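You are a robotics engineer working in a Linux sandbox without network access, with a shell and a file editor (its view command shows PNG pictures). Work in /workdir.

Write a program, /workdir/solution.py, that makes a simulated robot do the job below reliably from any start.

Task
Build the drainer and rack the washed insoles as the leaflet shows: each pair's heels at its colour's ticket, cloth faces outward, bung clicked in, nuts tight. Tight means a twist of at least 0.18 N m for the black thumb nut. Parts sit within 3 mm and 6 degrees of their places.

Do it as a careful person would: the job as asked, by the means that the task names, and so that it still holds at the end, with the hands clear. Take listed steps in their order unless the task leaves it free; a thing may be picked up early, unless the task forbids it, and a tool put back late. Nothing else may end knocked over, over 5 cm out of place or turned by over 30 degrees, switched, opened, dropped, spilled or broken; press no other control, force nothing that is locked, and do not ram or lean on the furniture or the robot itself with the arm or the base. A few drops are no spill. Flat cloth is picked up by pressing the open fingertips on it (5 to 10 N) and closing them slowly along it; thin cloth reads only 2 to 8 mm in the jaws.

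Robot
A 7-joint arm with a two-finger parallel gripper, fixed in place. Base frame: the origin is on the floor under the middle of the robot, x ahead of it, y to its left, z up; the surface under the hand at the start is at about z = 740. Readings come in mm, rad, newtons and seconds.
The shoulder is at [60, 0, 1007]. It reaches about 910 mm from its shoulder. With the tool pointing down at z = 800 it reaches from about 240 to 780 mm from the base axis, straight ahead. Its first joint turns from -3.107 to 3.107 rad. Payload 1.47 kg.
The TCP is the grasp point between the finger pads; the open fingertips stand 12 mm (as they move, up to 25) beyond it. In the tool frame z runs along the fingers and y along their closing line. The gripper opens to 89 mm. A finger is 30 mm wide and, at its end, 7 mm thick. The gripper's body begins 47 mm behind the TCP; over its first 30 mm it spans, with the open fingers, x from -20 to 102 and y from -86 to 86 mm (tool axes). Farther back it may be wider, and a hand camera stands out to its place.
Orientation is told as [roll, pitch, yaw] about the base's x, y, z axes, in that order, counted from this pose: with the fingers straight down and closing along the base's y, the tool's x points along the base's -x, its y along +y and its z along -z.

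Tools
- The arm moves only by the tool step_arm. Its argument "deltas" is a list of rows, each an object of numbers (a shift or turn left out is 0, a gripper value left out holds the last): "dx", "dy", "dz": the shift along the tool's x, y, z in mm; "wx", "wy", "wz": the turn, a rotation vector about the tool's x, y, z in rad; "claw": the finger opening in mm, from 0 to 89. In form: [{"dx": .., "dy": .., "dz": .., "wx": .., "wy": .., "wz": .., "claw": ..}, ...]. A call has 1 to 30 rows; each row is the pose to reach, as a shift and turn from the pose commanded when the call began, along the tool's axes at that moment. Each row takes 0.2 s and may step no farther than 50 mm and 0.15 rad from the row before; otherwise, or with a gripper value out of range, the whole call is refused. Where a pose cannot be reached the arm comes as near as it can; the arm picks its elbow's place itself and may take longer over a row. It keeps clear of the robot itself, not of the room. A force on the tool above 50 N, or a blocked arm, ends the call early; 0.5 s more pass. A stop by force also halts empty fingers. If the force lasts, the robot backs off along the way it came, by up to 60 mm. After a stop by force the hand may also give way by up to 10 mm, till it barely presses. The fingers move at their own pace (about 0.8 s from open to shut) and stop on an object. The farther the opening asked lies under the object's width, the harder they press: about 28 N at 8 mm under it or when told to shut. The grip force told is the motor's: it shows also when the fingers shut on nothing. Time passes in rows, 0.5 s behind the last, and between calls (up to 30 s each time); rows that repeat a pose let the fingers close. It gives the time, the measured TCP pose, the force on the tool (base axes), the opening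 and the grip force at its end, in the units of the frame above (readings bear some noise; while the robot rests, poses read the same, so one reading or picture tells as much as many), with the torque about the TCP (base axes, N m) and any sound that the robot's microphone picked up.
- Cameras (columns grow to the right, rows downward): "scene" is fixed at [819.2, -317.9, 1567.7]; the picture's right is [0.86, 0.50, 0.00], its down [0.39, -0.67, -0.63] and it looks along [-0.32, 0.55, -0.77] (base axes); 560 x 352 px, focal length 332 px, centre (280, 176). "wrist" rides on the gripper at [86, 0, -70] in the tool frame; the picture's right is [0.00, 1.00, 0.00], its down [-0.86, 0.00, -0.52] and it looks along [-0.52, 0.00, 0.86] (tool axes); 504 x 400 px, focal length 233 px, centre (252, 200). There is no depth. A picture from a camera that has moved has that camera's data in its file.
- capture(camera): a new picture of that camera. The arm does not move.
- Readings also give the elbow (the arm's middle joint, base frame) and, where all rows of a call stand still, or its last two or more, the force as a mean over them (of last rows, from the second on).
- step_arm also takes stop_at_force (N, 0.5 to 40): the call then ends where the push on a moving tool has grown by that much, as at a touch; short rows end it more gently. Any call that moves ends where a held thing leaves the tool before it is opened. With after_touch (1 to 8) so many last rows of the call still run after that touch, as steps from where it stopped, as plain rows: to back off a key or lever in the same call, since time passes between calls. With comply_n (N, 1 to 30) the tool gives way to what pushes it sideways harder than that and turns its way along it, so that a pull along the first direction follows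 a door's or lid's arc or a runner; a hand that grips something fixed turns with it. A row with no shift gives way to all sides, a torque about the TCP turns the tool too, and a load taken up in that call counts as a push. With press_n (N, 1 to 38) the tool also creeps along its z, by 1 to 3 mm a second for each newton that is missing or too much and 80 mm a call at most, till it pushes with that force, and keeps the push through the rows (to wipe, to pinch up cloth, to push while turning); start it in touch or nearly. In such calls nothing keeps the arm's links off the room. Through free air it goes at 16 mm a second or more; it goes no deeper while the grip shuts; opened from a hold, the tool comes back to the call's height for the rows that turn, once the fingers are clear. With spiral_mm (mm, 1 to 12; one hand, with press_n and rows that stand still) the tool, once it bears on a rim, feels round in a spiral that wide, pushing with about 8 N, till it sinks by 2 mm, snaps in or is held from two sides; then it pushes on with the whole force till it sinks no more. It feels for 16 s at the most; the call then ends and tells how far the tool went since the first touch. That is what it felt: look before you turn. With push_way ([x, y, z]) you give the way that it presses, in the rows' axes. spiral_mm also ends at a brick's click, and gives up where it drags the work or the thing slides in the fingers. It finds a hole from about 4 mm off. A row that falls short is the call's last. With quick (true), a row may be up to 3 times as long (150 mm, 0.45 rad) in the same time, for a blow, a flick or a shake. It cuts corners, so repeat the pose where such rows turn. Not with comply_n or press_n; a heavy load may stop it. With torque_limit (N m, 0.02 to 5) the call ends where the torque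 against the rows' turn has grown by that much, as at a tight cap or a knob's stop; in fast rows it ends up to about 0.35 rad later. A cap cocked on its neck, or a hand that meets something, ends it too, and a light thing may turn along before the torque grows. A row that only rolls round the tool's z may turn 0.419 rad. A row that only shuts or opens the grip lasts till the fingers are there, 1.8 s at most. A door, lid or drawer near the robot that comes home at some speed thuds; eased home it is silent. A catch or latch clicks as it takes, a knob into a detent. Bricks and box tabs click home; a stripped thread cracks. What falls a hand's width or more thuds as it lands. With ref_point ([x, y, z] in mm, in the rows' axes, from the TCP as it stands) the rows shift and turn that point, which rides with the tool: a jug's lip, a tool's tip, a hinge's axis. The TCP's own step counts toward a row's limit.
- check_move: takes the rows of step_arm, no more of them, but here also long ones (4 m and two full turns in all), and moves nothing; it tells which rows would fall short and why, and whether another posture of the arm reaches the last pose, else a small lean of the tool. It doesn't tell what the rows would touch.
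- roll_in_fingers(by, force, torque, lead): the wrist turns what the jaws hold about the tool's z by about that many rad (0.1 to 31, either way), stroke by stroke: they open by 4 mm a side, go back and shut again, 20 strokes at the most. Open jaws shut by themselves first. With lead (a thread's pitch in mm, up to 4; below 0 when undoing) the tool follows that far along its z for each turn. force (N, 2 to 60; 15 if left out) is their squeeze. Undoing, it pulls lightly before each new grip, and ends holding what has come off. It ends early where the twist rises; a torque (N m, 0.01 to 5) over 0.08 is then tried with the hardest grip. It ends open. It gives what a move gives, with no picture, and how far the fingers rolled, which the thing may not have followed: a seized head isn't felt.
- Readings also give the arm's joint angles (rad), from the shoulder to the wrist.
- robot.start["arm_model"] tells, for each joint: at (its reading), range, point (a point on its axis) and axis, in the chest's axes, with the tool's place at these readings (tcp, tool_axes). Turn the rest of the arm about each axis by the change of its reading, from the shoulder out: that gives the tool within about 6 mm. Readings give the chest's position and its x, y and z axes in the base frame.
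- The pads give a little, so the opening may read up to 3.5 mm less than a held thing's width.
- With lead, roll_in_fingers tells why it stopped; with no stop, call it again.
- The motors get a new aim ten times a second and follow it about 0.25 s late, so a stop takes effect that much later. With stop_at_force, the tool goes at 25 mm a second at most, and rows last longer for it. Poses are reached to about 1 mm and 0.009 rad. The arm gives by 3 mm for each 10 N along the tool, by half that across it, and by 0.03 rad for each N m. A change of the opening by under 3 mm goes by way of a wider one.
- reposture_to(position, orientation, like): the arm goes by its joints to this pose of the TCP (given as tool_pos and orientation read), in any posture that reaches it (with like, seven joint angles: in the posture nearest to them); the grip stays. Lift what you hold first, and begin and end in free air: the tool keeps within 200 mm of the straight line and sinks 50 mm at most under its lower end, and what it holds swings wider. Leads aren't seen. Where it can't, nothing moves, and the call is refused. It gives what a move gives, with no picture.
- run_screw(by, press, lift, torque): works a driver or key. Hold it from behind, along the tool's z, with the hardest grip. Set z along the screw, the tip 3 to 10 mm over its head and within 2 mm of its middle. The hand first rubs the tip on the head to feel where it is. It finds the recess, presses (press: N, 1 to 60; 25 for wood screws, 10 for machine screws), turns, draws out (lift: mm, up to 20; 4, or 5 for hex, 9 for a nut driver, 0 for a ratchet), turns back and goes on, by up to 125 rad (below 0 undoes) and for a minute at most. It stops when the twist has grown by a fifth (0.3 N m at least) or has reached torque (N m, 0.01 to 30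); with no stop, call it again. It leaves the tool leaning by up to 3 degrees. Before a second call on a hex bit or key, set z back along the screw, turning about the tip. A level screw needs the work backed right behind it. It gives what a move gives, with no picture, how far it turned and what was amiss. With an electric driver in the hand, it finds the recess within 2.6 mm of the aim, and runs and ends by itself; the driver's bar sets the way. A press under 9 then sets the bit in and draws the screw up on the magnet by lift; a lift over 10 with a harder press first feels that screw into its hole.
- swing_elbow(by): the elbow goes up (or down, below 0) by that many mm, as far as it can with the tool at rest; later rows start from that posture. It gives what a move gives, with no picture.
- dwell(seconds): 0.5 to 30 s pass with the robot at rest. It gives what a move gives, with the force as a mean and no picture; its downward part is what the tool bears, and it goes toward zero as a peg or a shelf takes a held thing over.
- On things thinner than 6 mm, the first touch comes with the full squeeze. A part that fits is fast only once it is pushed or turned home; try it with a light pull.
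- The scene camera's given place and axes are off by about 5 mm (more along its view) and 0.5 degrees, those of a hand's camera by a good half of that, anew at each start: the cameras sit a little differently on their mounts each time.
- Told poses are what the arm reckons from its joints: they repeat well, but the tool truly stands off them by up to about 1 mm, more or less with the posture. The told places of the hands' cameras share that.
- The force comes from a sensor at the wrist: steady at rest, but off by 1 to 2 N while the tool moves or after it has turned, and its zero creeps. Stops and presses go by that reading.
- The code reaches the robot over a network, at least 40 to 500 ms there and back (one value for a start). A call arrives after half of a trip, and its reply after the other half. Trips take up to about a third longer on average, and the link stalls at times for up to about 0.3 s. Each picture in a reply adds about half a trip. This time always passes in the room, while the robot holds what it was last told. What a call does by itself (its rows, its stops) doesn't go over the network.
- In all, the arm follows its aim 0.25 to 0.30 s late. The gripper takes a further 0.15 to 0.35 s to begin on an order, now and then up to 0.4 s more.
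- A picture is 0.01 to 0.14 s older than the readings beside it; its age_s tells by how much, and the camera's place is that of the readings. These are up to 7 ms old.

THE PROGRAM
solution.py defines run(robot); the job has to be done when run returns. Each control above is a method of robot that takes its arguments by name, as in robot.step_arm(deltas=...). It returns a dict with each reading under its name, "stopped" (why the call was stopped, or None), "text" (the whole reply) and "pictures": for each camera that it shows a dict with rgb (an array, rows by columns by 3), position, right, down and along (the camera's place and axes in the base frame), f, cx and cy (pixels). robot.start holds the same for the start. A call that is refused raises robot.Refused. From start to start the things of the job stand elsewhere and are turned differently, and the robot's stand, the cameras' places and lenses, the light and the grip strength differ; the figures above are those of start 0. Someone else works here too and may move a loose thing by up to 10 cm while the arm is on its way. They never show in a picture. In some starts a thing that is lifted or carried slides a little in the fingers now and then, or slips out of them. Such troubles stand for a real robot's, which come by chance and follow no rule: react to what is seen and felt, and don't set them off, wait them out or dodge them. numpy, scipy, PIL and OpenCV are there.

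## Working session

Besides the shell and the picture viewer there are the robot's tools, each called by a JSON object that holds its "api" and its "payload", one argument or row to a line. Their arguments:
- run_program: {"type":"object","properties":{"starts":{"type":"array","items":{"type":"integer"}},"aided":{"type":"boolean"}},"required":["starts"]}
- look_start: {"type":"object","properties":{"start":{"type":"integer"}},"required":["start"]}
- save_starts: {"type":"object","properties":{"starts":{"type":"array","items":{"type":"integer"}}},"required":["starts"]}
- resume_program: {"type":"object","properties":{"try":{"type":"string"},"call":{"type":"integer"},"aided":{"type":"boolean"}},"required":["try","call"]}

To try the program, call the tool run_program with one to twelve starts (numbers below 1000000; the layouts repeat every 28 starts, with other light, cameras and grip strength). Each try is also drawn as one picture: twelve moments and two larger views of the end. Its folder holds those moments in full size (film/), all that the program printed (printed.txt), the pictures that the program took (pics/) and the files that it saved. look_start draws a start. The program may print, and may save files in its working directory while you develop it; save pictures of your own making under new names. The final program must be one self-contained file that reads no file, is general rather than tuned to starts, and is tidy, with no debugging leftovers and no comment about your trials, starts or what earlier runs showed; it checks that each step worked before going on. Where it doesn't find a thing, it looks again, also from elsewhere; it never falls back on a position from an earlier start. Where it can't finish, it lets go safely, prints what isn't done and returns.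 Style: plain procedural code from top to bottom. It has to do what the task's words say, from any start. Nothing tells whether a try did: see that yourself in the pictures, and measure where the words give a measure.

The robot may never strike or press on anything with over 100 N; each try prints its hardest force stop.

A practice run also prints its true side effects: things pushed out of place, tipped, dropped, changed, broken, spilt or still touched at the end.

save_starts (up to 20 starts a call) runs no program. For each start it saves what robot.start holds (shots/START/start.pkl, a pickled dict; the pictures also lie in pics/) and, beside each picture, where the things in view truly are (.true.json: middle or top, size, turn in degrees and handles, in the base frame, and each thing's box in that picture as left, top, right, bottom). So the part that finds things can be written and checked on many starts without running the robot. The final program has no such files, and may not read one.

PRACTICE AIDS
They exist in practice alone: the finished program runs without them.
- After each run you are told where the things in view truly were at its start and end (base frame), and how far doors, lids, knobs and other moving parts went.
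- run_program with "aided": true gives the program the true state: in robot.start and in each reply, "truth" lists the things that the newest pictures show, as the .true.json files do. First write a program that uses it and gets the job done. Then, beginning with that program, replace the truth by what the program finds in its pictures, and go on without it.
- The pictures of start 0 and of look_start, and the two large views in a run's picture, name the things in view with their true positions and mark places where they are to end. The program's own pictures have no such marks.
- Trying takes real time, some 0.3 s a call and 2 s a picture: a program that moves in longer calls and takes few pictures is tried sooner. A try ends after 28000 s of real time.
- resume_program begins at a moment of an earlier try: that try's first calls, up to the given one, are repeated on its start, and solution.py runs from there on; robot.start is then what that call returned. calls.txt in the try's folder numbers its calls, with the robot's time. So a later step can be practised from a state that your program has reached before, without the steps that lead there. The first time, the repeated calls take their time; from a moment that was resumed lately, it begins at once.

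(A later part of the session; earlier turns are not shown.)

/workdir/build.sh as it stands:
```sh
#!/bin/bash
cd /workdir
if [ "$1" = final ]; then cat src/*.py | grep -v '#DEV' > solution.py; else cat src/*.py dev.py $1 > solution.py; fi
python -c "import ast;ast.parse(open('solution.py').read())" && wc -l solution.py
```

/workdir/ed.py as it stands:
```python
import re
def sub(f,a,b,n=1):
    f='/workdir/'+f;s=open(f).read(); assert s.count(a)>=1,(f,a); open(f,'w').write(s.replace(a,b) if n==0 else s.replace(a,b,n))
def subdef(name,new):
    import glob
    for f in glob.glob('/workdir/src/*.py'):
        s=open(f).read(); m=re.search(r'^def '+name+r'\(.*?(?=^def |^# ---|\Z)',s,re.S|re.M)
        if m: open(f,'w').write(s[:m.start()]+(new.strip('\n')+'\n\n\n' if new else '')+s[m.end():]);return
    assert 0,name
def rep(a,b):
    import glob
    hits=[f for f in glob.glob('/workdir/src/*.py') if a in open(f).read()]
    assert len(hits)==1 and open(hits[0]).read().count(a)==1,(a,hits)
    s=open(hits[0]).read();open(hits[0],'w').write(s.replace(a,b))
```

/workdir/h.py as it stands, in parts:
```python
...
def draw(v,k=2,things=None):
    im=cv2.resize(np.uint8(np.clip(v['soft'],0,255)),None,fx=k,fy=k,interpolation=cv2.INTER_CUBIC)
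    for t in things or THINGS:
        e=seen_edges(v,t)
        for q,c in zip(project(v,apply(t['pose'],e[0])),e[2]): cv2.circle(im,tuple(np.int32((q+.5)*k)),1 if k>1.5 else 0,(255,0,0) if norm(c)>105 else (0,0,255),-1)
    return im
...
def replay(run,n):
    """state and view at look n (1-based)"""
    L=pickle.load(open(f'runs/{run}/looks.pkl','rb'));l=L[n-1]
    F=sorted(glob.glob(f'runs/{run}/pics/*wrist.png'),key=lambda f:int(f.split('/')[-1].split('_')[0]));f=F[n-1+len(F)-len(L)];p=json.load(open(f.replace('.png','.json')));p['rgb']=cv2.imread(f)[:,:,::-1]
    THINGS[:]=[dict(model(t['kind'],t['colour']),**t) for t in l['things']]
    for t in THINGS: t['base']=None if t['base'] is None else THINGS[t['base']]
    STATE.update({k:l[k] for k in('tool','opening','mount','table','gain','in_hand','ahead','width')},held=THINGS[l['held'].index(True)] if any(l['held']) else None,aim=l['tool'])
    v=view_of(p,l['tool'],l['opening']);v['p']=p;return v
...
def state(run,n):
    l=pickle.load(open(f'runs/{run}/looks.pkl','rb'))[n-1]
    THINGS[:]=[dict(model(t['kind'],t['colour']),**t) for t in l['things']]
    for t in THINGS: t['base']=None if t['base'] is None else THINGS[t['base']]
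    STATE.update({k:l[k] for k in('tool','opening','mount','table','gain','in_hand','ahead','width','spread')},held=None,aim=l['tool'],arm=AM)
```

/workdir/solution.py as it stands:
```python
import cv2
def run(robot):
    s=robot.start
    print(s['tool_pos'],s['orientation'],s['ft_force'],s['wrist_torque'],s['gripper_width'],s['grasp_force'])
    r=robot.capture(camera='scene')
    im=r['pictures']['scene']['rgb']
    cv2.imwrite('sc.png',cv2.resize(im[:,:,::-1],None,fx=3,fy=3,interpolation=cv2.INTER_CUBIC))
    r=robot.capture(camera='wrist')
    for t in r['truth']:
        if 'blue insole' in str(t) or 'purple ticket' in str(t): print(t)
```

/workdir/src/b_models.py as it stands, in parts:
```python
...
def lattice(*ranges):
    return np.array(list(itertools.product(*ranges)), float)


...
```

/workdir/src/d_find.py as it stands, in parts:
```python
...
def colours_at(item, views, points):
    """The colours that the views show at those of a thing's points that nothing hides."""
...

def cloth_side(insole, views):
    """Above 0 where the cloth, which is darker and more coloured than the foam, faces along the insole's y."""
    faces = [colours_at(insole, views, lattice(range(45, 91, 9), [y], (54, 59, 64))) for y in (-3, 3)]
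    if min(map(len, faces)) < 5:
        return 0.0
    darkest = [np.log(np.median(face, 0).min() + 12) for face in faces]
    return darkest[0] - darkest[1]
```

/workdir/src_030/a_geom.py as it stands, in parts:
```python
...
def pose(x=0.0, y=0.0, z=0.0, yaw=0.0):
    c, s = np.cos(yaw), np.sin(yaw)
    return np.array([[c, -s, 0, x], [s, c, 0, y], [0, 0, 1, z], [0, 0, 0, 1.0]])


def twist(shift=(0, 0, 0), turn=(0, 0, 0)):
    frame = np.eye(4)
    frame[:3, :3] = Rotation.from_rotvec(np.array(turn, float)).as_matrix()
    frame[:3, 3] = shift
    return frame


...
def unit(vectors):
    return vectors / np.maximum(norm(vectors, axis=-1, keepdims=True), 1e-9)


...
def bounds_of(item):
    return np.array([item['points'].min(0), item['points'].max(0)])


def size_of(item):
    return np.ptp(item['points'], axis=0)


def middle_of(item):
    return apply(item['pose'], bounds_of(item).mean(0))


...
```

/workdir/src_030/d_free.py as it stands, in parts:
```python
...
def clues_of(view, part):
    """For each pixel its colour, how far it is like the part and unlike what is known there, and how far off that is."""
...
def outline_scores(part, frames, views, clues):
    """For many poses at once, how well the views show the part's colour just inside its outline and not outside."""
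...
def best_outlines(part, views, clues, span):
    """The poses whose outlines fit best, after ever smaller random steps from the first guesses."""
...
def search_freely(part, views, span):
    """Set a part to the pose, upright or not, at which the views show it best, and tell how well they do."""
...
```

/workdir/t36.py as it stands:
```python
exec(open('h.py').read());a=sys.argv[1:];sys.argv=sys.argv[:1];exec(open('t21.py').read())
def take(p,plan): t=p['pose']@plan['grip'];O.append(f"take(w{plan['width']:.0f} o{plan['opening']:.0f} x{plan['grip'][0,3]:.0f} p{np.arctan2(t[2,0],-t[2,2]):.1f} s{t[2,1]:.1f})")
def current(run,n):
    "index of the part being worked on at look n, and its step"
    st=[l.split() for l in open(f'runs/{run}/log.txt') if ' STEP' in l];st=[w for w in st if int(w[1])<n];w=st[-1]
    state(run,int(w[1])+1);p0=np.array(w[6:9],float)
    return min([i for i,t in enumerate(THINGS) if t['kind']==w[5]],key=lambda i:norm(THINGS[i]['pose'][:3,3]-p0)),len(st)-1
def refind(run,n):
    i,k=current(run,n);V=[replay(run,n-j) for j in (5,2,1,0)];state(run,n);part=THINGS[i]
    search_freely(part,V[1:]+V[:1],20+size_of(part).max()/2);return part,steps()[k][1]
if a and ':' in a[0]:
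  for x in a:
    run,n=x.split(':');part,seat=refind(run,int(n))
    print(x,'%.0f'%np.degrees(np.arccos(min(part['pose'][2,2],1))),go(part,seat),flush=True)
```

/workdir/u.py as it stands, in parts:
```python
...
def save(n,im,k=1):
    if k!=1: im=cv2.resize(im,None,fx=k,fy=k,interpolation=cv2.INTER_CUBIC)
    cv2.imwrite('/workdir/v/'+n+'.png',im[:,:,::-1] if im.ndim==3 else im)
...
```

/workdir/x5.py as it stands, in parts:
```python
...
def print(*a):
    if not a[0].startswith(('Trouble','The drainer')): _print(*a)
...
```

{"api": "resume_program", "payload": {
  "try": "037_start291",
  "call": 422,
  "aided": true
}}

```text
start 291: the program ran to its end; ended at 732 s after 2 calls; force stops 0; side effects: washed blue right is still touched; washed blue right does not stay where it was left; picture: runs/038_start291/film.png
truly, at the start (base frame, mm): drainer pan middle [536.0, -81.0, 824.0], turned 176.0 degrees; slotted comb middle [299.0, -457.0, 764.0], turned -87.0 degrees; slotted comb middle [584.0, -292.0, 764.0], turned -12.0 degrees; washed grey insole middle [495.0, 215.0, 792.0], turned -75.0 degrees; washed grey insole middle [473.0, 296.0, 792.0], turned -75.0 degrees; grey ticket middle [343.0, -347.0, 764.0], turned -90.0 degrees; washed blue insole middle [509.0, 161.0, 791.0], turned -75.0 degrees; washed blue insole middle [459.0, 350.0, 791.0], turned -75.0 degrees; blue ticket middle [343.0, -259.0, 764.0], turned -90.0 degrees; washed orange insole middle [481.0, 269.0, 789.0], turned -75.0 degrees; washed orange insole middle [502.0, 188.0, 789.0], turned -75.0 degrees; orange ticket middle [343.0, -391.0, 764.0], turned -90.0 degrees; washed purple insole middle [466.0, 323.0, 788.0], turned -75.0 degrees;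 washed purple insole middle [488.0, 242.0, 788.0], turned -75.0 degrees; purple ticket middle [343.0, -303.0, 764.0], turned -90.0 degrees; carrying handle middle [532.0, -363.0, 746.0], turned 0.0 degrees
truly, at the end (base frame, mm): drainer pan middle [536.0, -81.0, 824.0], turned 176.0 degrees; slotted comb middle [541.0, -20.0, 772.0], turned -4.0 degrees; slotted comb middle [533.0, -140.0, 772.0], turned -4.0 degrees; washed grey insole middle [633.0, -101.0, 806.0], turned 176.0 degrees; washed grey insole middle [605.0, -101.0, 806.0], turned 176.0 degrees; washed blue insole middle [564.0, -106.0, 833.0], turned 177.0 degrees; washed blue insole middle [443.0, 313.0, 791.0], turned -77.0 degrees; blue ticket middle [572.0, 49.0, 770.0], turned -4.0 degrees; washed orange insole middle [463.0, 231.0, 789.0], turned -77.0 degrees; washed orange insole middle [484.0, 150.0, 789.0], turned -77.0 degrees; orange ticket middle [516.0, 53.0, 770.0], turned -4.0 degrees; washed purple insole middle [450.0, 286.0, 788.0], turned -77.0 degrees; washed purple insole middle [469.0, 204.0, 788.0], turned -77.0 degrees; purple ticket middle [467.0, 56.0, 772.0], turned -4.0 degrees; carrying handle middle [532.0, -363.0, 746.0], turned 0.0 degrees; handle post middle [598.0, -425.0, 817.0], turned -99.0 degrees
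[573.7, -166.3, 903.7] [-0.003, -0.009, 1.506] [-2.8, -7.9, 10.5] [0.37, 0.16, 0.29] 6.7 20.4
{'name': 'washed blue insole', 'centre': [564.0, -106.0, 833.0], 'size': [6.0, 258.0, 85.0], 'yaw': 177.0, 'tilt': 17, 'foot_top_z': [773.0, 894.0]}
{'name': 'washed blue insole', 'centre': [443.0, 313.0, 791.0], 'size': [6.0, 258.0, 85.0], 'yaw': -77.0, 'tilt': 0, 'foot_top_z': [748.0, 833.0]}
{'name': 'purple ticket', 'centre': [467.0, 56.0, 772.0], 'size': [24.0, 6.0, 40.0], 'yaw': -4.0, 'tilt': 47, 'foot_top_z': [749.0, 794.0]}
```

```bash
cd /workdir && ./build.sh && cat > t61.py <<'EOF'
import glob,collections,numpy as np
H=collections.defaultdict(list);T=collections.Counter()
for f in sorted(glob.glob('runs/0[123]*/log.txt')):
    k=None;tr=False
    if int(f[5:8])<16: continue
    for l in open(f):
        w=l.split()
        if len(w)>5 and w[3]=='STEP': k=w[5];tr=False
        if len(w)>4 and w[3]=='TROUBLE':
            if not tr: T[k,' '.join(w[4:9])]+=1
            tr=True
        if len(w)>4 and w[3]=='home' and not tr: H[k].append((float(w[4]),f[5:8]+f[14:-8]))
for k,v in H.items():
    m=np.median([x for x,_ in v]);print(k,len(v),m,[(x,r) for x,r in sorted(v) if abs(x-m)>3.5])
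for k,v in sorted(T.items(),key=str): print(k,v)
EOF
python t61.py
```

```text
1986 solution.py
bung 57 6.1 [(10.7, '01926')]
comb 153 0.0 [(30.1, '026142'), (31.2, '02826'), (36.2, '030163'), (37.2, '02126')]
ticket 273 -0.1 [(3.5, '026138'), (3.5, '02831'), (7.31, '02129')]
insole 542 0.07 [(3.93, '02126'), (3.94, '030161'), (3.96, '037220'), (4.01, '026143'), (4.21, '02129'), (4.51, '0213'), (4.54, '01921'), (4.6, '02125'), (4.61, '02835'), (4.66, '037294'), (4.73, '026139'), (4.93, '02821'), (4.99, '01914'), (5.68, '02818'), (5.71, '030153'), (5.72, '01926'), (5.99, '02129'), (6.18, '020104'), (6.18, '037291'), (6.26, '026138'), (6.31, '01927'), (6.45, '026139'), (6.53, '01715'), (6.73, '026143'), (6.74, '037294'), (6.93, '01927'), (7.03, '0213'), (7.08, '02125'), (7.18, '037291'), (7.24, '0219'), (7.66, '026138'), (7.8, '02834'), (7.92, '037291'), (8.23, '030163'), (8.53, '0289'), (8.54, '02827'), (8.81, '026143'), (8.94, '030163'), (9.11, '026141'), (9.23, '02126'), (9.41, '01923'), (9.56, '030155'), (10.23, '01712'), (10.28, '0213'), (10.3, '02834'), (10.61, '02831'), (10.61, '02831'), (10.75, '01927'), (10.82, '01921'), (11.49, '01926'), (11.65, '02126'), (11.84, '026143'), (12.0, '0170'), (12.6, '01711'), (12.92, '02121'), (12.98, '02827'), (13.14, '01926'), (14.49, '026143'), (16.91, '026143'), (17.6, '026143'), (19.12, '02128'), (19.32, '026143'), (20.21, '030163'), (20.89, '01921'), (21.83, '037220'), (30.62, '026142'), (39.51, '01712'), (40.31, '01711'), (43.99, '030159')]
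post 103 0.05 [(6.21, '02835'), (9.9, '020104'), (166.2, '01714'), (166.91, '0193'), (167.11, '01921')]
handle 48 0.01 [(7.11, '02126'), (16.71, '0193'), (22.5, '01922'), (29.16, '01924'), (29.7, '02831'), (31.23, '01927')]
nut 83 0.6 [(24.81, '0193')]
('bung', 'dropped') 16
('bung', 'it is not where it') 5
('bung', 'it slipped out of the') 2
('bung', 'the fingers did not get') 1
('comb', 'dropped') 36
('comb', 'it did not go home') 5
('comb', 'it is not where it') 2
('comb', 'it slipped out of the') 11
('comb', 'the fingers met something') 3
('comb', 'the pan is not where') 1
('handle', 'dropped') 10
('handle', 'it did not go home') 6
('handle', 'it slipped out of the') 1
('handle', 'the fingers did not get') 3
('insole', 'a move fell short') 1
('insole', 'dropped') 42
('insole', 'it did not go home') 3
('insole', 'it slipped out of the') 8
('insole', 'no insole was found') 2
('insole', 'the fingers met something') 1
('insole', 'the pan is not where') 3
('nut', 'a move fell short') 1
('nut', 'dropped') 13
('nut', 'it did not go home') 1
('nut', 'it is not where it') 3
('nut', 'it slipped out of the') 4
('post', 'dropped') 16
('post', 'it did not go home') 4
('post', 'it slipped out of the') 6
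('ticket', 'dropped') 50
('ticket', 'it slipped out of the') 10
```

```bash
cd /workdir && cat src/d_free.py; grep " insole " runs/037_start291/log.txt | head -8 | cut -c1-120
```

```text
# ---------------------------------------------------------------- finding a fallen part in any pose

def likeness_to(pixels, item):
    shades = dict(comb=['dim_white'], handle=['dim_teal'], insole=['foam', 'lit_foam']).get(item['kind'], [])
    return np.max([likeness(pixels, colour) for colour in [item['colour'], *shades]], 0)


def clues_of(view, part):
    """For each pixel its colour, how far it is like the part and unlike what is known there, and how far off that is."""
    rows, columns = np.indices(view['soft'].shape[:2])[:, ::2, ::2]
    pixels, scene = np.c_[columns.ravel(), rows.ravel()], others_than(part)
    depth, colour, owner = cast(scene + [view['hand']], camera_of(view)[:3, 3], rays_of(view, pixels))
    dim = (colour.mean(1) < 160) | (owner == [item['kind'] for item in scene].index('leaflet'))
    known = np.float32([depth * inside(view, pixels), dim, owner]).reshape(3, *rows.shape)
    depth, dim, owner = (cv2.resize(layer, view['soft'].shape[1::-1], interpolation=cv2.INTER_NEAREST) for layer in known)
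    shades, doubt = np.log(cv2.GaussianBlur(view['soft'], (0, 0), 1) + 12), np.zeros_like(depth)
    for index in np.unique(owner[owner < len(scene)]).astype(int):
        kind = 'table' if index < 0 else scene[index]['kind']
        area = cv2.dilate(np.uint8(owner == index), None, iterations=16 if kind == 'leaflet' else 2) > 0
        if kind in ('table', 'pan'):
            # Only a slight tint or a deep shade tells grey cloth and foam from the table and the steel.
            typical = likeness(view['soft'][area], 'steel' if kind == 'pan' else kind) ** 2 + 1e-6
            change = shades[area] - np.average(shades[area], 0, typical)
            usual = np.exp(-(change.std(1) / 0.017) ** 4 - (np.minimum(change.mean(1), 0) / 0.6) ** 4)
            usual *= part['colour'] in PAIRS
        else:
            usual = np.maximum(likeness_to(view['soft'][area], scene[index]), (owner[area] == index) * (kind == 'leaflet'))
        doubt[area] = np.maximum(doubt[area], usual)
    if (part['colour'], part['kind']) == ('grey', 'ticket'):
        # It shows as a small dark patch where a light surface is due.
        reach = int(18 * view['f'] / (camera_of(view)[2, 3] - STATE['table']))
        darkness = cv2.morphologyEx(shades[..., 1], cv2.MORPH_BLACKHAT, None, iterations=reach)
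        doubt = np.maximum(cv2.dilate(dim, None, iterations=2), np.exp(-(darkness / 0.2) ** 4))
    return np.dstack([np.log(view['soft'] + 30), likeness_to(view['soft'], part) * (1 - 0.75 * doubt), depth])


def outline_scores(part, frames, views, clues):
    """For many poses at once, how well the views show the part's colour just inside its outline and not outside."""
    edges = np.vstack([solid['edges'] for solid in part['solids'] if np.ptp(solid['bounds'][:, 2]) > 0.5])
    point, _, face1, face2 = np.float32(np.random.default_rng(0).permutation(edges)[:200]).transpose(1, 0, 2)
    total, count = 0, 0
    for view, clue in zip(views, clues):
        relative, sides = np.float32(inv(camera_of(view)) @ frames), []
        front1, front2 = (inv(relative)[:, :3, 3] @ face.T > np.sum(face * point, 1) for face in (face1, face2))
        which, edge = np.nonzero(front1 != front2)
        for out in (-1.7, 2.2):
            local = relative[:, :3, :3].reshape(-1, 3) @ (point + out * (face1 + face2)).T
            local = local.reshape(len(frames), 3, -1)[which, :, edge] + relative[which, :3, 3]
            pixel = local[:, :2] / np.maximum(local[:, 2:], 1) * view['f'] + view['centre'] + 0.5
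            column, row = np.int32(np.clip(pixel, 0, np.array(clue.shape[1::-1]) - 1)).T
            sides.append(clue[row, column])
        inner, outer = sides
        shown = norm(local, axis=1) < inner[:, 4] + 5
        contrast = np.tanh(2.5 * norm(inner[:, :3] - outer[:, :3], axis=1))
        value = inner[:, 3] * (0.25 + 0.45 * contrast + 0.3 * (1 - outer[:, 3]))
        total = total + np.bincount(which, shown * value, len(frames))
        count = count + np.bincount(which, 0.5 + 0.5 * shown, len(frames))
    sunk = STATE['table'] - (frames[:, 2, :3] @ point.T).min(1) - frames[:, 2, 3]
    upside_down = (frames[:, 2, 2] < -0.7) * dict(comb=1.0, bung=0.0).get(part['kind'], 0.1)
    # A ticket seldom comes to rest aslant or on top of something.
    perched = np.clip(-0.03 * (sunk + FLOOR + 2), 0, 0.2) + np.clip(0.99 - abs(frames[:, 2, :3]).max(1), 0, 0.1)
    astray = np.clip(-0.01 * (inland(frames[:, :3, 3]) + 40), 0, 0.2)
    return total / count - 0.02 * np.maximum(sunk - 1, 0) - upside_down - perched * (part['kind'] == 'ticket') - astray


def twists(shifts, turns):
    frames = np.tile(np.eye(4), (len(turns), 1, 1))
    frames[:, :3, :3], frames[:, :3, 3] = Rotation.from_rotvec(turns).as_matrix(), shifts
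    return frames


def first_guesses(part, views, clues, span, rng, count=9000):
    """Poses at random that put a point of the part where all the views show its colour."""
    centre, table, ticket = middle_of(part)[:2], STATE['table'], part['kind'] == 'ticket'
    spots = rng.uniform((*centre - span, table), (*centre + span, table + (60 if ticket else ROD_TOP)), (300000, 3))
    votes, voters = 0, 0.5
    for view, clue in zip(views, clues):
        alike, depth = sample(clue[..., 3:], project(view, spots).reshape(500, -1, 2)).reshape(-1, 2).T
        shown = norm(spots - camera_of(view)[:3, 3], axis=1) < depth
        votes, voters = votes + alike * shown, voters + 0.2 + 0.8 * shown
    chance = (votes / voters) ** (4 if ticket else 8) * np.where(inland(spots) > -40, 1, 0.05) + 1e-12
    spots = spots[rng.choice(len(spots), count, p=chance / chance.sum())]
    yaws = yaw_of(part['pose']) + rng.normal(0, rng.choice((0.2, 9, 9), count))
    tips = rng.choice((0, 0, 0, 0.5, 1, 1.57, 1.57, 2.1, 3.14), count) * rng.choice((-1, 1), count)
    axes = rng.choice([(1, 0, 0), (1, 0, 0), (1 - ticket, ticket, 0)], count)
    tilts = rng.normal(0, rng.choice((0.03, 0.12), (count, 1)), (count, 3)) + tips[:, None] * axes
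    points = rng.choice(part['points'], count)
    return twists(spots, np.outer(yaws, (0, 0, 1))) @ twists(0, tilts) @ twists(-points, 0 * points)


def ranked(frames, scores, middle):
    """The best of the frames first; one that lies where better ones do counts less."""
    order = np.argsort(-scores)[:1200]
    centres = (frames[order] @ middle)[:, :3, 3]
    rivals = np.tril(norm(centres[:, None] - centres, axis=2) < 15, -1).sum(1)
    return frames[order[np.argsort(0.06 * np.log1p(rivals) - scores[order])]]


def best_outlines(part, views, clues, span):
    """The poses whose outlines fit best, after ever smaller random steps from the first guesses."""
    rng, middle, size = np.random.default_rng(len(views)), pose(*bounds_of(part).mean(0)), size_of(part)
    frames = np.vstack([[part['pose']], first_guesses(part, views, clues, span, rng)])
    scores, levers = outline_scores(part, frames, views, clues), np.sqrt(size @ size - size ** 2) / 2
    for step, count in zip(np.geomspace(4 + size.max() / 25, 0.7, 30), np.geomspace(400, 30, 30).astype(int)):
        moves = rng.normal(0, step, (count * 12, 6)) * (rng.random((count * 12, 6)) < 0.5)
        moves[::12] = 0
        frames = np.repeat(ranked(frames, scores, middle)[:count], 12, 0)
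        frames = frames @ middle @ twists(moves[:, :3], moves[:, 3:] / levers) @ inv(middle)
        scores = outline_scores(part, frames, views, clues)
        best = scores.reshape(count, 12).argmax(1) + 12 * np.arange(count)
        frames, scores = frames[best], scores[best]
    return ranked(frames, scores, middle)[:10 if part['colour'] in PAIRS else 4]


def rolled(part, frame, angle):
    """A part's frame turned about its x through its middle."""
    middle = bounds_of(part).mean(0)
    return frame @ twist(middle, (angle, 0, 0)) @ pose(*-middle)


def face_up(part, frame):
    """Of the turns about its z that leave a part the same, the one with its y most upward."""
    if part['kind'] in ROUND:
        return frame @ pose(yaw=np.arctan2(-frame[2, 0], frame[2, 1]))
    return frame @ pose(yaw=np.pi * (frame[2, 1] < 0 and part['kind'] != 'insole'))


def variants_of(part, frame):
    """Poses with much the same outline as the frame's, each with its slack: free, upright or at rest."""
    frame, centre = face_up(part, frame), apply(frame, bounds_of(part).mean(0))
    rolls = dict(comb=[np.pi], handle=(0.8, 1.6, 2.4), nut=[np.pi / 2]).get(part['kind'], [])
    variants = [(rolled(part, frame, roll), FREELY) for roll in (0, *rolls)]
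    variants.append((rolled(part, frame, -np.arctan2(frame[2, 1], frame[2, 2])), UNROLLED))
    for rest in rests_of(part) if part['kind'] != 'insole' else []:
        count = 1 if abs(rest[2, 2]) > 0.9 else 8 if part['kind'] == 'bung' else 2
        for yaw in yaw_of(frame) + np.arange(count) * 2 * np.pi / count:
            resting = pose(*centre[:2], STATE['table'] + ground_at(centre), yaw) @ rest
            if -12 < centre[2] - apply(resting, bounds_of(part).mean(0))[2] < 30:
                variants.append((resting, ON_TABLE))
    return variants


def search_freely(part, views, span):
    """Set a part to the pose, upright or not, at which the views show it best, and tell how well they do."""
    clues, tried = [clues_of(view, part) for view in views], []
    STATE['tried'] = [] #DEV
    frames = [*best_outlines(part, views, clues, span), part['pose'], *part.get('home', ())[:1]]
    if part['kind'] == 'comb':
        search(part, views, middle_of(part), span)
        frames.append(part['pose'])
    for frame in frames:
        for part['pose'], slack in variants_of(part, frame):
            if part['kind'] == 'comb':
                count_teeth(part, views)
            edges = fit(part, views, (4, 3, 2), slack, pose(*middle_of(part), yaw_of(part['pose'])))
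            outline = outline_scores(part, part['pose'][None], views, clues)[0]
            tried.append((edges + 0.7 * outline + {FREELY: 0, UNROLLED: 0.04, ON_TABLE: 0.07}[slack], part['pose']))
            STATE['tried'].append((tried[-1][0], 0, 0, edges, outline, tried[-1][0])) #DEV
    STATE['tried'].sort(reverse=True) #DEV
    score, part['pose'] = max(tried, key=lambda entry: entry[0])
    lowest = min(apply(part['pose'], part['points']), key=lambda point: point[2])
    sunk = STATE['table'] + ground_at(0.8 * lowest + 0.2 * middle_of(part)) - lowest[2]
    part['pose'] = raised(face_up(part, part['pose']), max(sunk, 0))
    return score


def set_top_end(part, views, before):
    """Tell a part's like ends apart: its top falls away from where it was, and a ticket's top bears its number."""
    away = (middle_of(part) - apply(before, bounds_of(part).mean(0))) * (1, 1, 0)
    evidence = part['pose'][:3, 2] @ (before[:3, 2] + 0.3 * unit(away))
    if part['kind'] == 'ticket' and part['pose'][2, 1] > 0.5:
        ends = [colours_at(part, views, lattice(range(-7, 8, 2), [3], range(z, z + 11, 2))) for z in (5, 25)]
        if min(map(len, ends)) > 20:
            evidence = ends[1].min(1).std() - ends[0].min(1).std()
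    if evidence < 0 and part['kind'] in ('ticket', 'post', 'handle', 'nut'):
        part['pose'] = face_up(part, rolled(part, part['pose'], np.pi))


  71  19  116 insole blue 0.67 0.97 509.5 160.3 747.9 14.98
  71  19  116 insole orange 0.71 -1.02 502.6 187.7 747.9 14.99
  71  19  116 insole grey 0.76 0.29 495.3 214.3 747.9 14.95
  71  19  116 insole purple 0.69 -1.37 488.7 241.8 747.9 15.07
  71  19  116 insole orange 0.74 0.89 481.1 269.8 747.9 14.98
  71  19  116 insole grey 0.64 -1.00 473.4 296.3 747.9 14.91
  71  19  116 insole purple 0.71 0.69 467.1 322.7 747.9 14.95
  71  19  116 insole blue 0.62 -1.61 458.9 349.9 747.9 15.01
```

```bash
cd /workdir && cat > e.py <<'EOF'
from ed import *
subdef('cloth_side','''
def cloth_side(insole, views):
    """Above 0 where the cloth, which is darker and more coloured than the foam, faces along the insole's y."""
    faces = [colours_at(insole, views, lattice(range(45, 91, 9), [y], (54, 59, 64))) for y in (-3, 3)]
    unseen = 63 + 90 * abs(insole['pose'][2, 1])  # between cloth and foam; both show lighter as they face up
    darkest = [np.log((np.median(face, 0).min() if len(face) > 4 else unseen) + 12) for face in faces]
    return darkest[0] - darkest[1]
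''')
rep("""    middle = bounds_of(part).mean(0)
    return frame @ twist(middle, (angle, 0, 0)) @ pose(*-middle)
""","""    middle, axis = ((0, 0, 36), (1, 0, 0.085)) if part['kind'] == 'insole' else (bounds_of(part).mean(0), (1, 0, 0))
    return frame @ twist(middle, angle * unit(np.array(axis))) @ inv(pose(*middle))
""")
rep('''"""A part's frame turned about its x through its middle."""''','''"""A part's frame turned about the line along its middle."""''')
rep("rolls = dict(comb=[np.pi], handle","rolls = dict(comb=[np.pi], insole=[np.pi], handle")
rep("""            outline = outline_scores(part, part['pose'][None], views, clues)[0]
""","""            outline = outline_scores(part, part['pose'][None], views, clues)[0]
            if 'cloth' in part:
                outline += np.clip(0.5 * cloth_side(part, views) * np.sign(part['cloth']), -0.25, 0)
""")
EOF
python e.py; cat > t62.py <<'EOF'
exec(open('h.py').read());A=sys.argv[1:];sys.argv=sys.argv[:1];exec(open('t36.py').read())
C=[]
for f in sorted(glob.glob('runs/0[23]*/log.txt')):
    if int(f[5:8])<26: continue
    k=None;c=0
    for l in open(f):
        w=l.split()
        if len(w)>5 and w[3]=='STEP': k=w[5];c=0
        if len(w)>4 and w[3]=='close' and k=='insole':
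            c+=1
            if c<4: C.append((f[5:-8],int(w[1]),' '.join(w[4:])))
if ':' in A[0]: C=[c for c in C if f'{c[0]}:{c[1]}' in A]
else: C=C[::-1][int(A[0])::2]
print(len(C));ims=[]
for run,n,old in C:
    try:
        i,k=current(run,n);V=[replay(run,n-j) for j in (5,2,1,0)];state(run,n);part=THINGS[i];t=time.time()
        s=search_freely(part,V[1:]+V[:1],20+size_of(part).max()/2)
        print(run,n,part['colour'],old,'-> %.2f'%s,np.int32(middle_of(part)),part['pose'][2,:3],'cloth %.2f'%(cloth_side(part,V)*np.sign(part['cloth'])),'%.0fs'%(time.time()-t),flush=True)
    except Exception as e: print(run,n,'ERR',e)
EOF
export OMP_NUM_THREADS=1; pkill -f t51.py; (timeout 550 python t62.py 0 > a.txt 2>&1 &) ; timeout 550 python t62.py 1 > b.txt 2>&1; sleep 3; cat a.txt b.txt | sort | cut -c1-200
```

```text
026_start141 62 blue (0.72 0.51 1.12) [530.01 217.08 790.86] [ 0. -0. 1.] -> 1.12 [530 217 790] [0. 0. 1.] cloth 0.80 9s
028_start18 67 grey (0.76 0.55 1.18) [150.8 564.34 792.81] [-0. 0. 1.] -> 1.18 [150 564 792] [-0.  0.  1.] cloth 0.83 10s
030_start153 104 purple (0.24 0.33 0.47) [609. 93.36 844.65] [0.44 0.65 0.62] -> 0.46 [641  60 780] [-0.02  0.07  1.  ] cloth 0.03 10s
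030_start153 110 purple (0.34 0.28 0.57) [639.69 65.71 787.55] [-0.14 -0. 0.99] -> 0.56 [640  75 782] [-0.06  0.03  1.  ] cloth 0.62 9s
030_start153 116 purple (0.33 0.30 0.54) [434.53 236.68 793.56] [ 0. -0.37 0.93] -> 0.59 [471 234 793] [-0.   -0.37  0.93] cloth 0.11 10s
030_start153 48 blue (0.39 0.36 0.68) [566.07 143.51 834.96] [0.21 0. 0.98] -> 0.66 [527 141 809] [-0.12  0.    0.99] cloth 0.77 10s
030_start153 54 blue (0.33 0.41 0.61) [644.52 81.6 802.36] [-0.3 0.02 0.95] -> 0.66 [644  72 813] [-0.46  0.02  0.89] cloth 0.47 9s
030_start153 60 blue (0.23 0.31 0.45) [520.02 249.06 795.52] [-0.07 -0.18 0.98] -> 0.48 [552 247 793] [-0.11 -0.18  0.98] cloth 0.03 9s
030_start159 48 blue (0.62 0.59 1.03) [535.14 -30.24 799.17] [-0. 1. -0.01] -> 1.03 [535 -30 799] [-0.    1.   -0.01] cloth 0.84 11s
030_start159 54 blue (0.63 0.63 1.07) [619.61 -34.47 783.37] [-0.31 0.95 0. ] -> 1.07 [619 -34 783] [-0.32  0.95  0.  ] cloth 0.85 10s
030_start163 91 purple (0.62 0.56 1.05) [143.64 579.65 788.42] [-0. 0. 1.] -> 1.05 [143 579 788] [-0. -0.  1.] cloth 0.46 9s
037_start271 82 orange (0.83 0.60 1.29) [496.88 303.78 789.94] [-0. -0. 1.] -> 1.29 [496 303 789] [-0.  0.  1.] cloth 0.38 10s
037_start291 81 blue (0.33 0.48 0.67) [517.81 127.58 780.6 ] [-0.09 -0.64 0.76] -> 0.94 [522 117 766] [ 0.12  0.64 -0.76] cloth 0.77 9s
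037_start291 87 blue (0.16 0.30 0.37) [494.32 84.21 795.71] [ 0.03 -0.38 0.93] -> 0.37 [494  84 795] [ 0.03 -0.38  0.93] cloth 0.40 10s
037_start291 97 blue (0.40 0.52 0.80) [436.27 -87.71 799.52] [ 0.01 -0. 1. ] -> 0.81 [436 -90 791] [ 0.2   0.01 -0.98] cloth 0.15 12s
037_start294 77 grey (0.79 0.24 1.00) [494.72 486.82 792.42] [-0. 0. 1.] -> 1.00 [494 486 792] [-0.  0.  1.] cloth 0.67 9s
037_start318 72 blue (0.60 0.43 0.90) [380.69 439.58 841.5 ] [ 0.18 0.98 -0.06] -> 0.90 [380 439 841] [ 0.18  0.98 -0.06] cloth 0.34 10s
037_start318 79 blue (0.59 0.45 0.91) [381.12 440.68 841.75] [ 0.18 0.98 -0.06] -> 0.91 [381 440 841] [ 0.18  0.98 -0.06] cloth 0.33 10s
037_start318 86 blue (0.74 0.66 1.24) [461.76 327.81 803.96] [-0. 0. 1.] -> 1.24 [461 327 803] [-0. -0.  1.] cloth 0.42 10s
10
10
```

```bash
cd /workdir && cat > t63.py <<'EOF'
exec(open('h.py').read());A=sys.argv[1:];sys.argv=sys.argv[:1];exec(open('t36.py').read())
ims=[]
for x in A:
    run,n=x.split(':');n=int(n)
    i,k=current(run,n);V=[replay(run,n-j) for j in (5,2,1,0)];state(run,n);part=THINGS[i];t=time.time()
    s=search_freely(part,V[1:]+V[:1],20+size_of(part).max()/2)
    print(run,n,part['colour'],'-> %.2f'%s,np.int32(middle_of(part)),part['pose'][2,:3],'%.0fs'%(time.time()-t),flush=True)
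    ims.append(np.hstack([draw(v,1,[part]) for v in V]))
save('a',np.vstack(ims))
EOF
export OMP_NUM_THREADS=1; python t63.py 030_start153:48 030_start153:104 037_start318:72; cat u.py | head; ./K 037_start318 'insole' 900 | sed -n 3,4p; awk '/STEP blue insole/{c++} c>=1' runs/030_start153/log.txt | grep -v "  settle\|plan [5i]" | cut -c1-160 | head -30
```

```text
030_start153 48 blue -> 0.66 [527 141 809] [-0.12  0.    0.99] 10s
030_start153 104 purple -> 0.46 [641  60 780] [-0.02  0.07  1.  ] 10s
037_start318 72 blue -> 0.90 [380 439 841] [ 0.18  0.98 -0.06] 10s
import pickle,cv2,numpy as np,json
def load(i): return pickle.load(open(f'/workdir/shots/{i}/start.pkl','rb'))
def ray(p,u,v): return np.array(p['along'])+np.array(p['right'])*(u-p['cx'])/p['f']+np.array(p['down'])*(v-p['cy'])/p['f']
def onz(p,u,v,z):
    r=ray(p,u,v); return np.array(p['position'])+r*(z-p['position'][2])/r[2]
def proj(p,P):
    d=np.asarray(P,float)-p['position']; z=d@p['along']
    return np.stack([p['cx']+p['f']*(d@p['right'])/z,p['cy']+p['f']*(d@p['down'])/z],-1)
def pic(path):
    p=json.load(open(path.replace('.png','.json')))
326 blue insole; g 5.60; home 0.10; placed 0.71
356 blue insole; g 5.60; !it slipped out of the fingers; #72 0.90; F0.83; g 58; !it slipped out of the fingers; #79 0.91; F0.83; g 58; sd -2.74; #86 1.24; g 5.60; home 4.79; placed 0.72
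 217  40  347 STEP blue insole 545.9 284.8 747.9 -3.36
 220  41  350  plan 0.38 ([60. 0. 86.17] 0.00 0)
 225  42  357  seen 0.74 [ 0. -0.2 -0. ]
 228  42  362  gripped 5.60
 229  42  364   carry 16 [252 247 252] [184 271 281 172]
 231  42  370 DROP 10 16 [566.23 158.72 957.79]
 231  42  370  TROUBLE dropped
 236  43  376   split -2.53
 236  43  376   split 8.79
 236  43  376   split 18.26
 242  44  382   split -3.40
 242  44  382   split 14.52
 244  44  386   split 9.25
 245  44  387   split 25.01
 249  45  392  trace [566.23 158.72] (0.41 0.38 0.71) [572.15 143.7 830.98]
 263  48  414  close (0.39 0.36 0.68) [566.07 143.51 834.96] [0.21 0. 0.98]
 273  51  437  trace [635.99 168.05] (0.39 0.42 0.68) [648.53 71.55 787.81]
 287  54  459  close (0.33 0.41 0.61) [644.52 81.6 802.36] [-0.3 0.02 0.95]
 297  57  477  trace [387.96 191.94] (0.28 0.30 0.49) [550.46 235.04 784.13]
 311  60  498  close (0.23 0.31 0.45) [520.02 249.06 795.52] [-0.07 -0.18 0.98]
 311  60  498  ERR [-53. -0. 17.] 12 25
 311  60  498  weak leaflet 0.40
 311  60  498  plan 0.44 ([45. 0. 83.67] 0.00 0)
 317  61  517  seen 0.41 [ 0. 3.47 -0. ]
 320  61  522  gripped 5.60
 321  61  525   carry 30 [244 237 249 239 248] [234 237 272 269 221 219 219 219 219 213]
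 322  61  540     > stopped in row 29: the held thing left the tool; the commanded pose is now the measured one | 
 322  61  540  TROUBLE it slipped out of the fingers
 333  64  552  trace [521.19 104.32] (0.65 0.57 1.05) [488.15 1.05 798.42]
 347  67  574  close (0.54 0.60 0.96) [488.03 0.85 798.74] [0. 1. 0.01]
```

View /workdir/v/a.png

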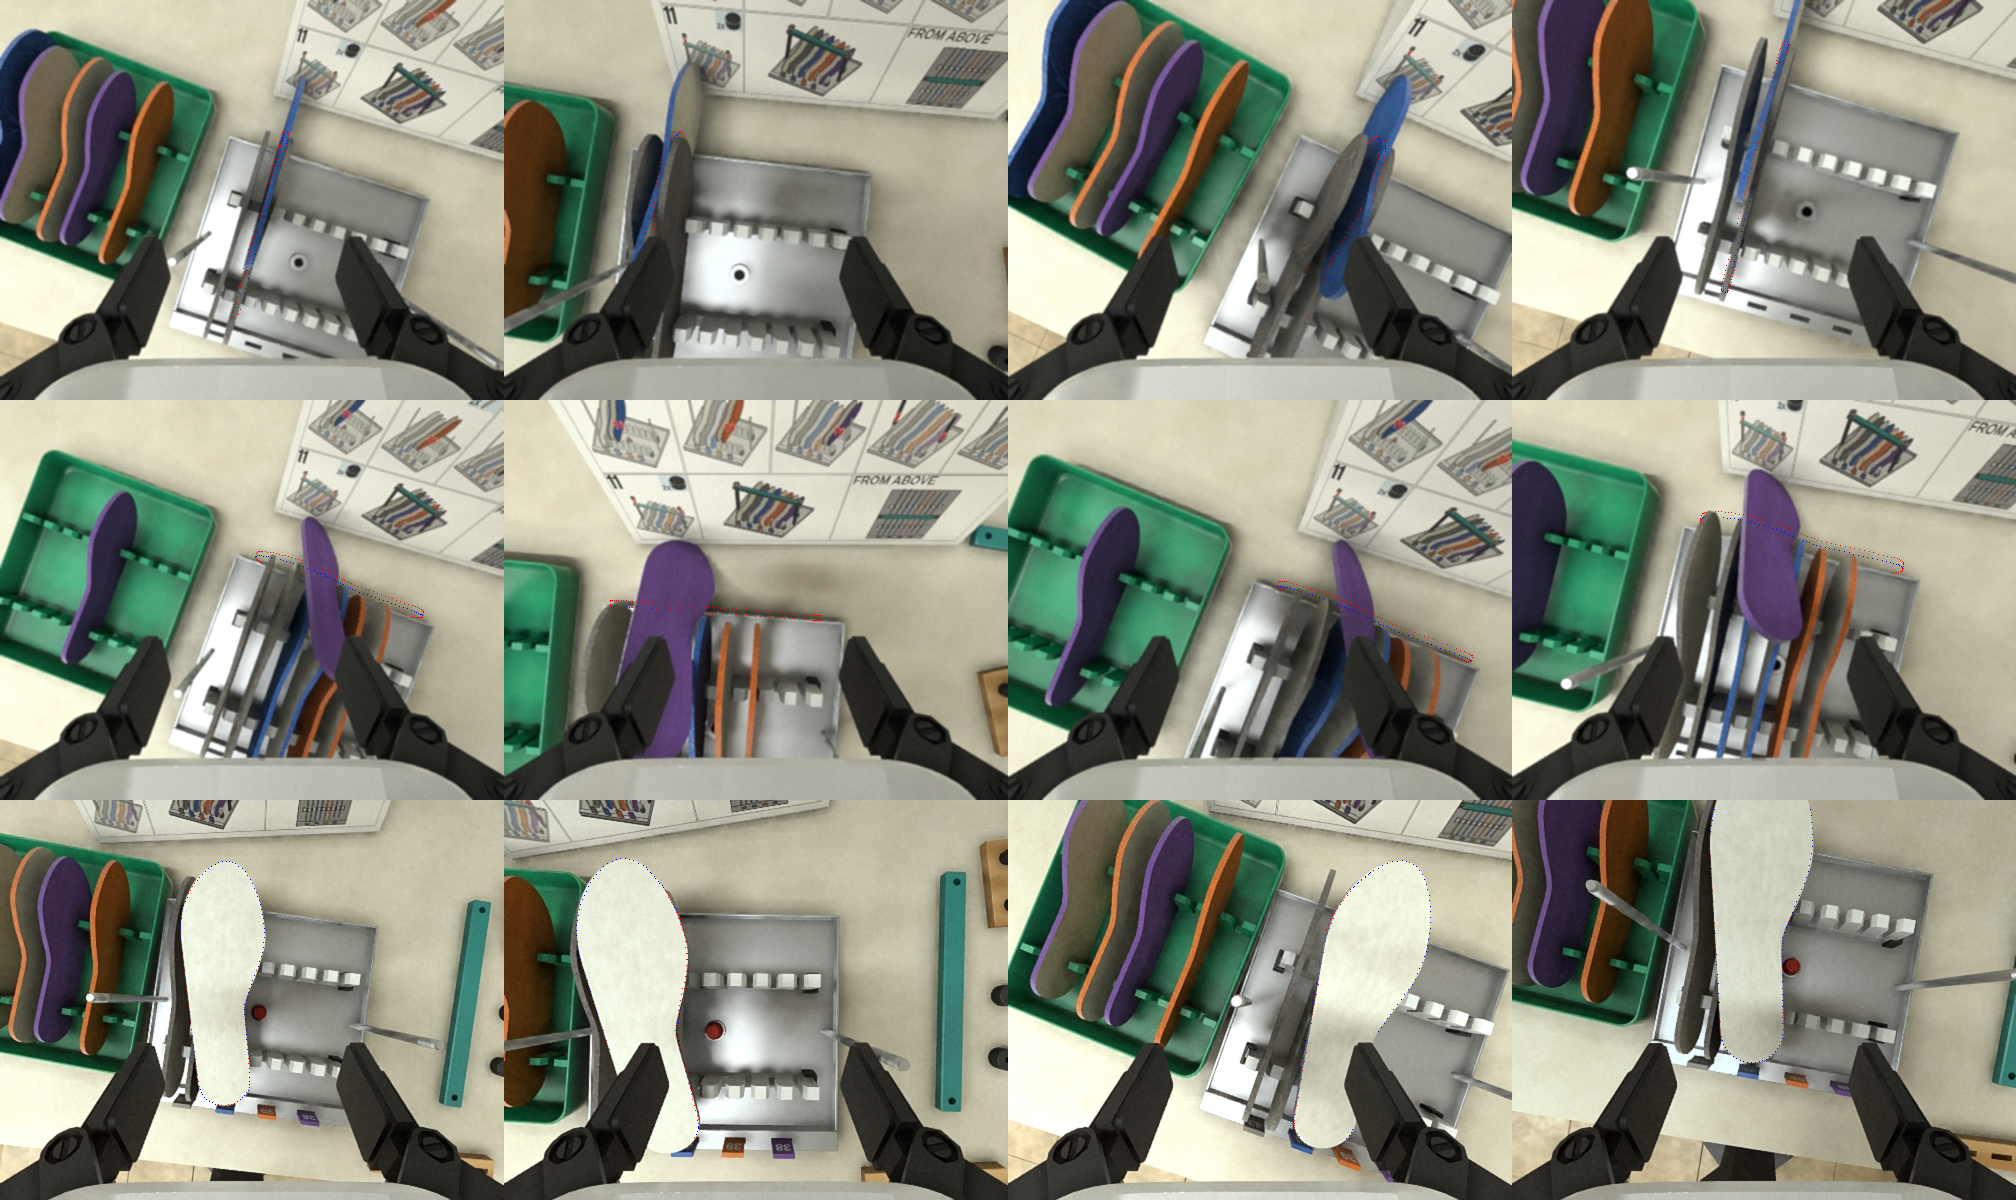

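```bash
cd /workdir && cat > t64.py <<'EOF'
exec(open('h.py').read());A=sys.argv[1:];sys.argv=sys.argv[:1];exec(open('t36.py').read())
ims=[]
for x in A:
    run,n=x.split(':');n=int(n)
    i,k=current(run,n);V=[replay(run,n-j) for j in (2,1,0,5)];state(run,n);part=THINGS[i];t=time.time()
    C=[clues_of(v,part) for v in V]
    F=best_outlines(part,V,C,20+size_of(part).max()/2);print(outline_scores(part,F,V,C));part['pose']=F[0]
    for v,c in zip(V,C): v['soft']=np.dstack([c[...,3]*255]*3)
    ims.append(np.hstack([draw(v,1,[part]) for v in V]))
save('a',cv2.resize(np.vstack(ims),None,fx=.75,fy=.75,interpolation=cv2.INTER_AREA))
EOF
export OMP_NUM_THREADS=1; python t64.py 030_start153:48 030_start153:104
```

```text
[0.44 0.43 0.43 0.38 0.41 0.41 0.4  0.36 0.36 0.36]
[0.37 0.36 0.36 0.35 0.35 0.34 0.34 0.34 0.33 0.33]
```

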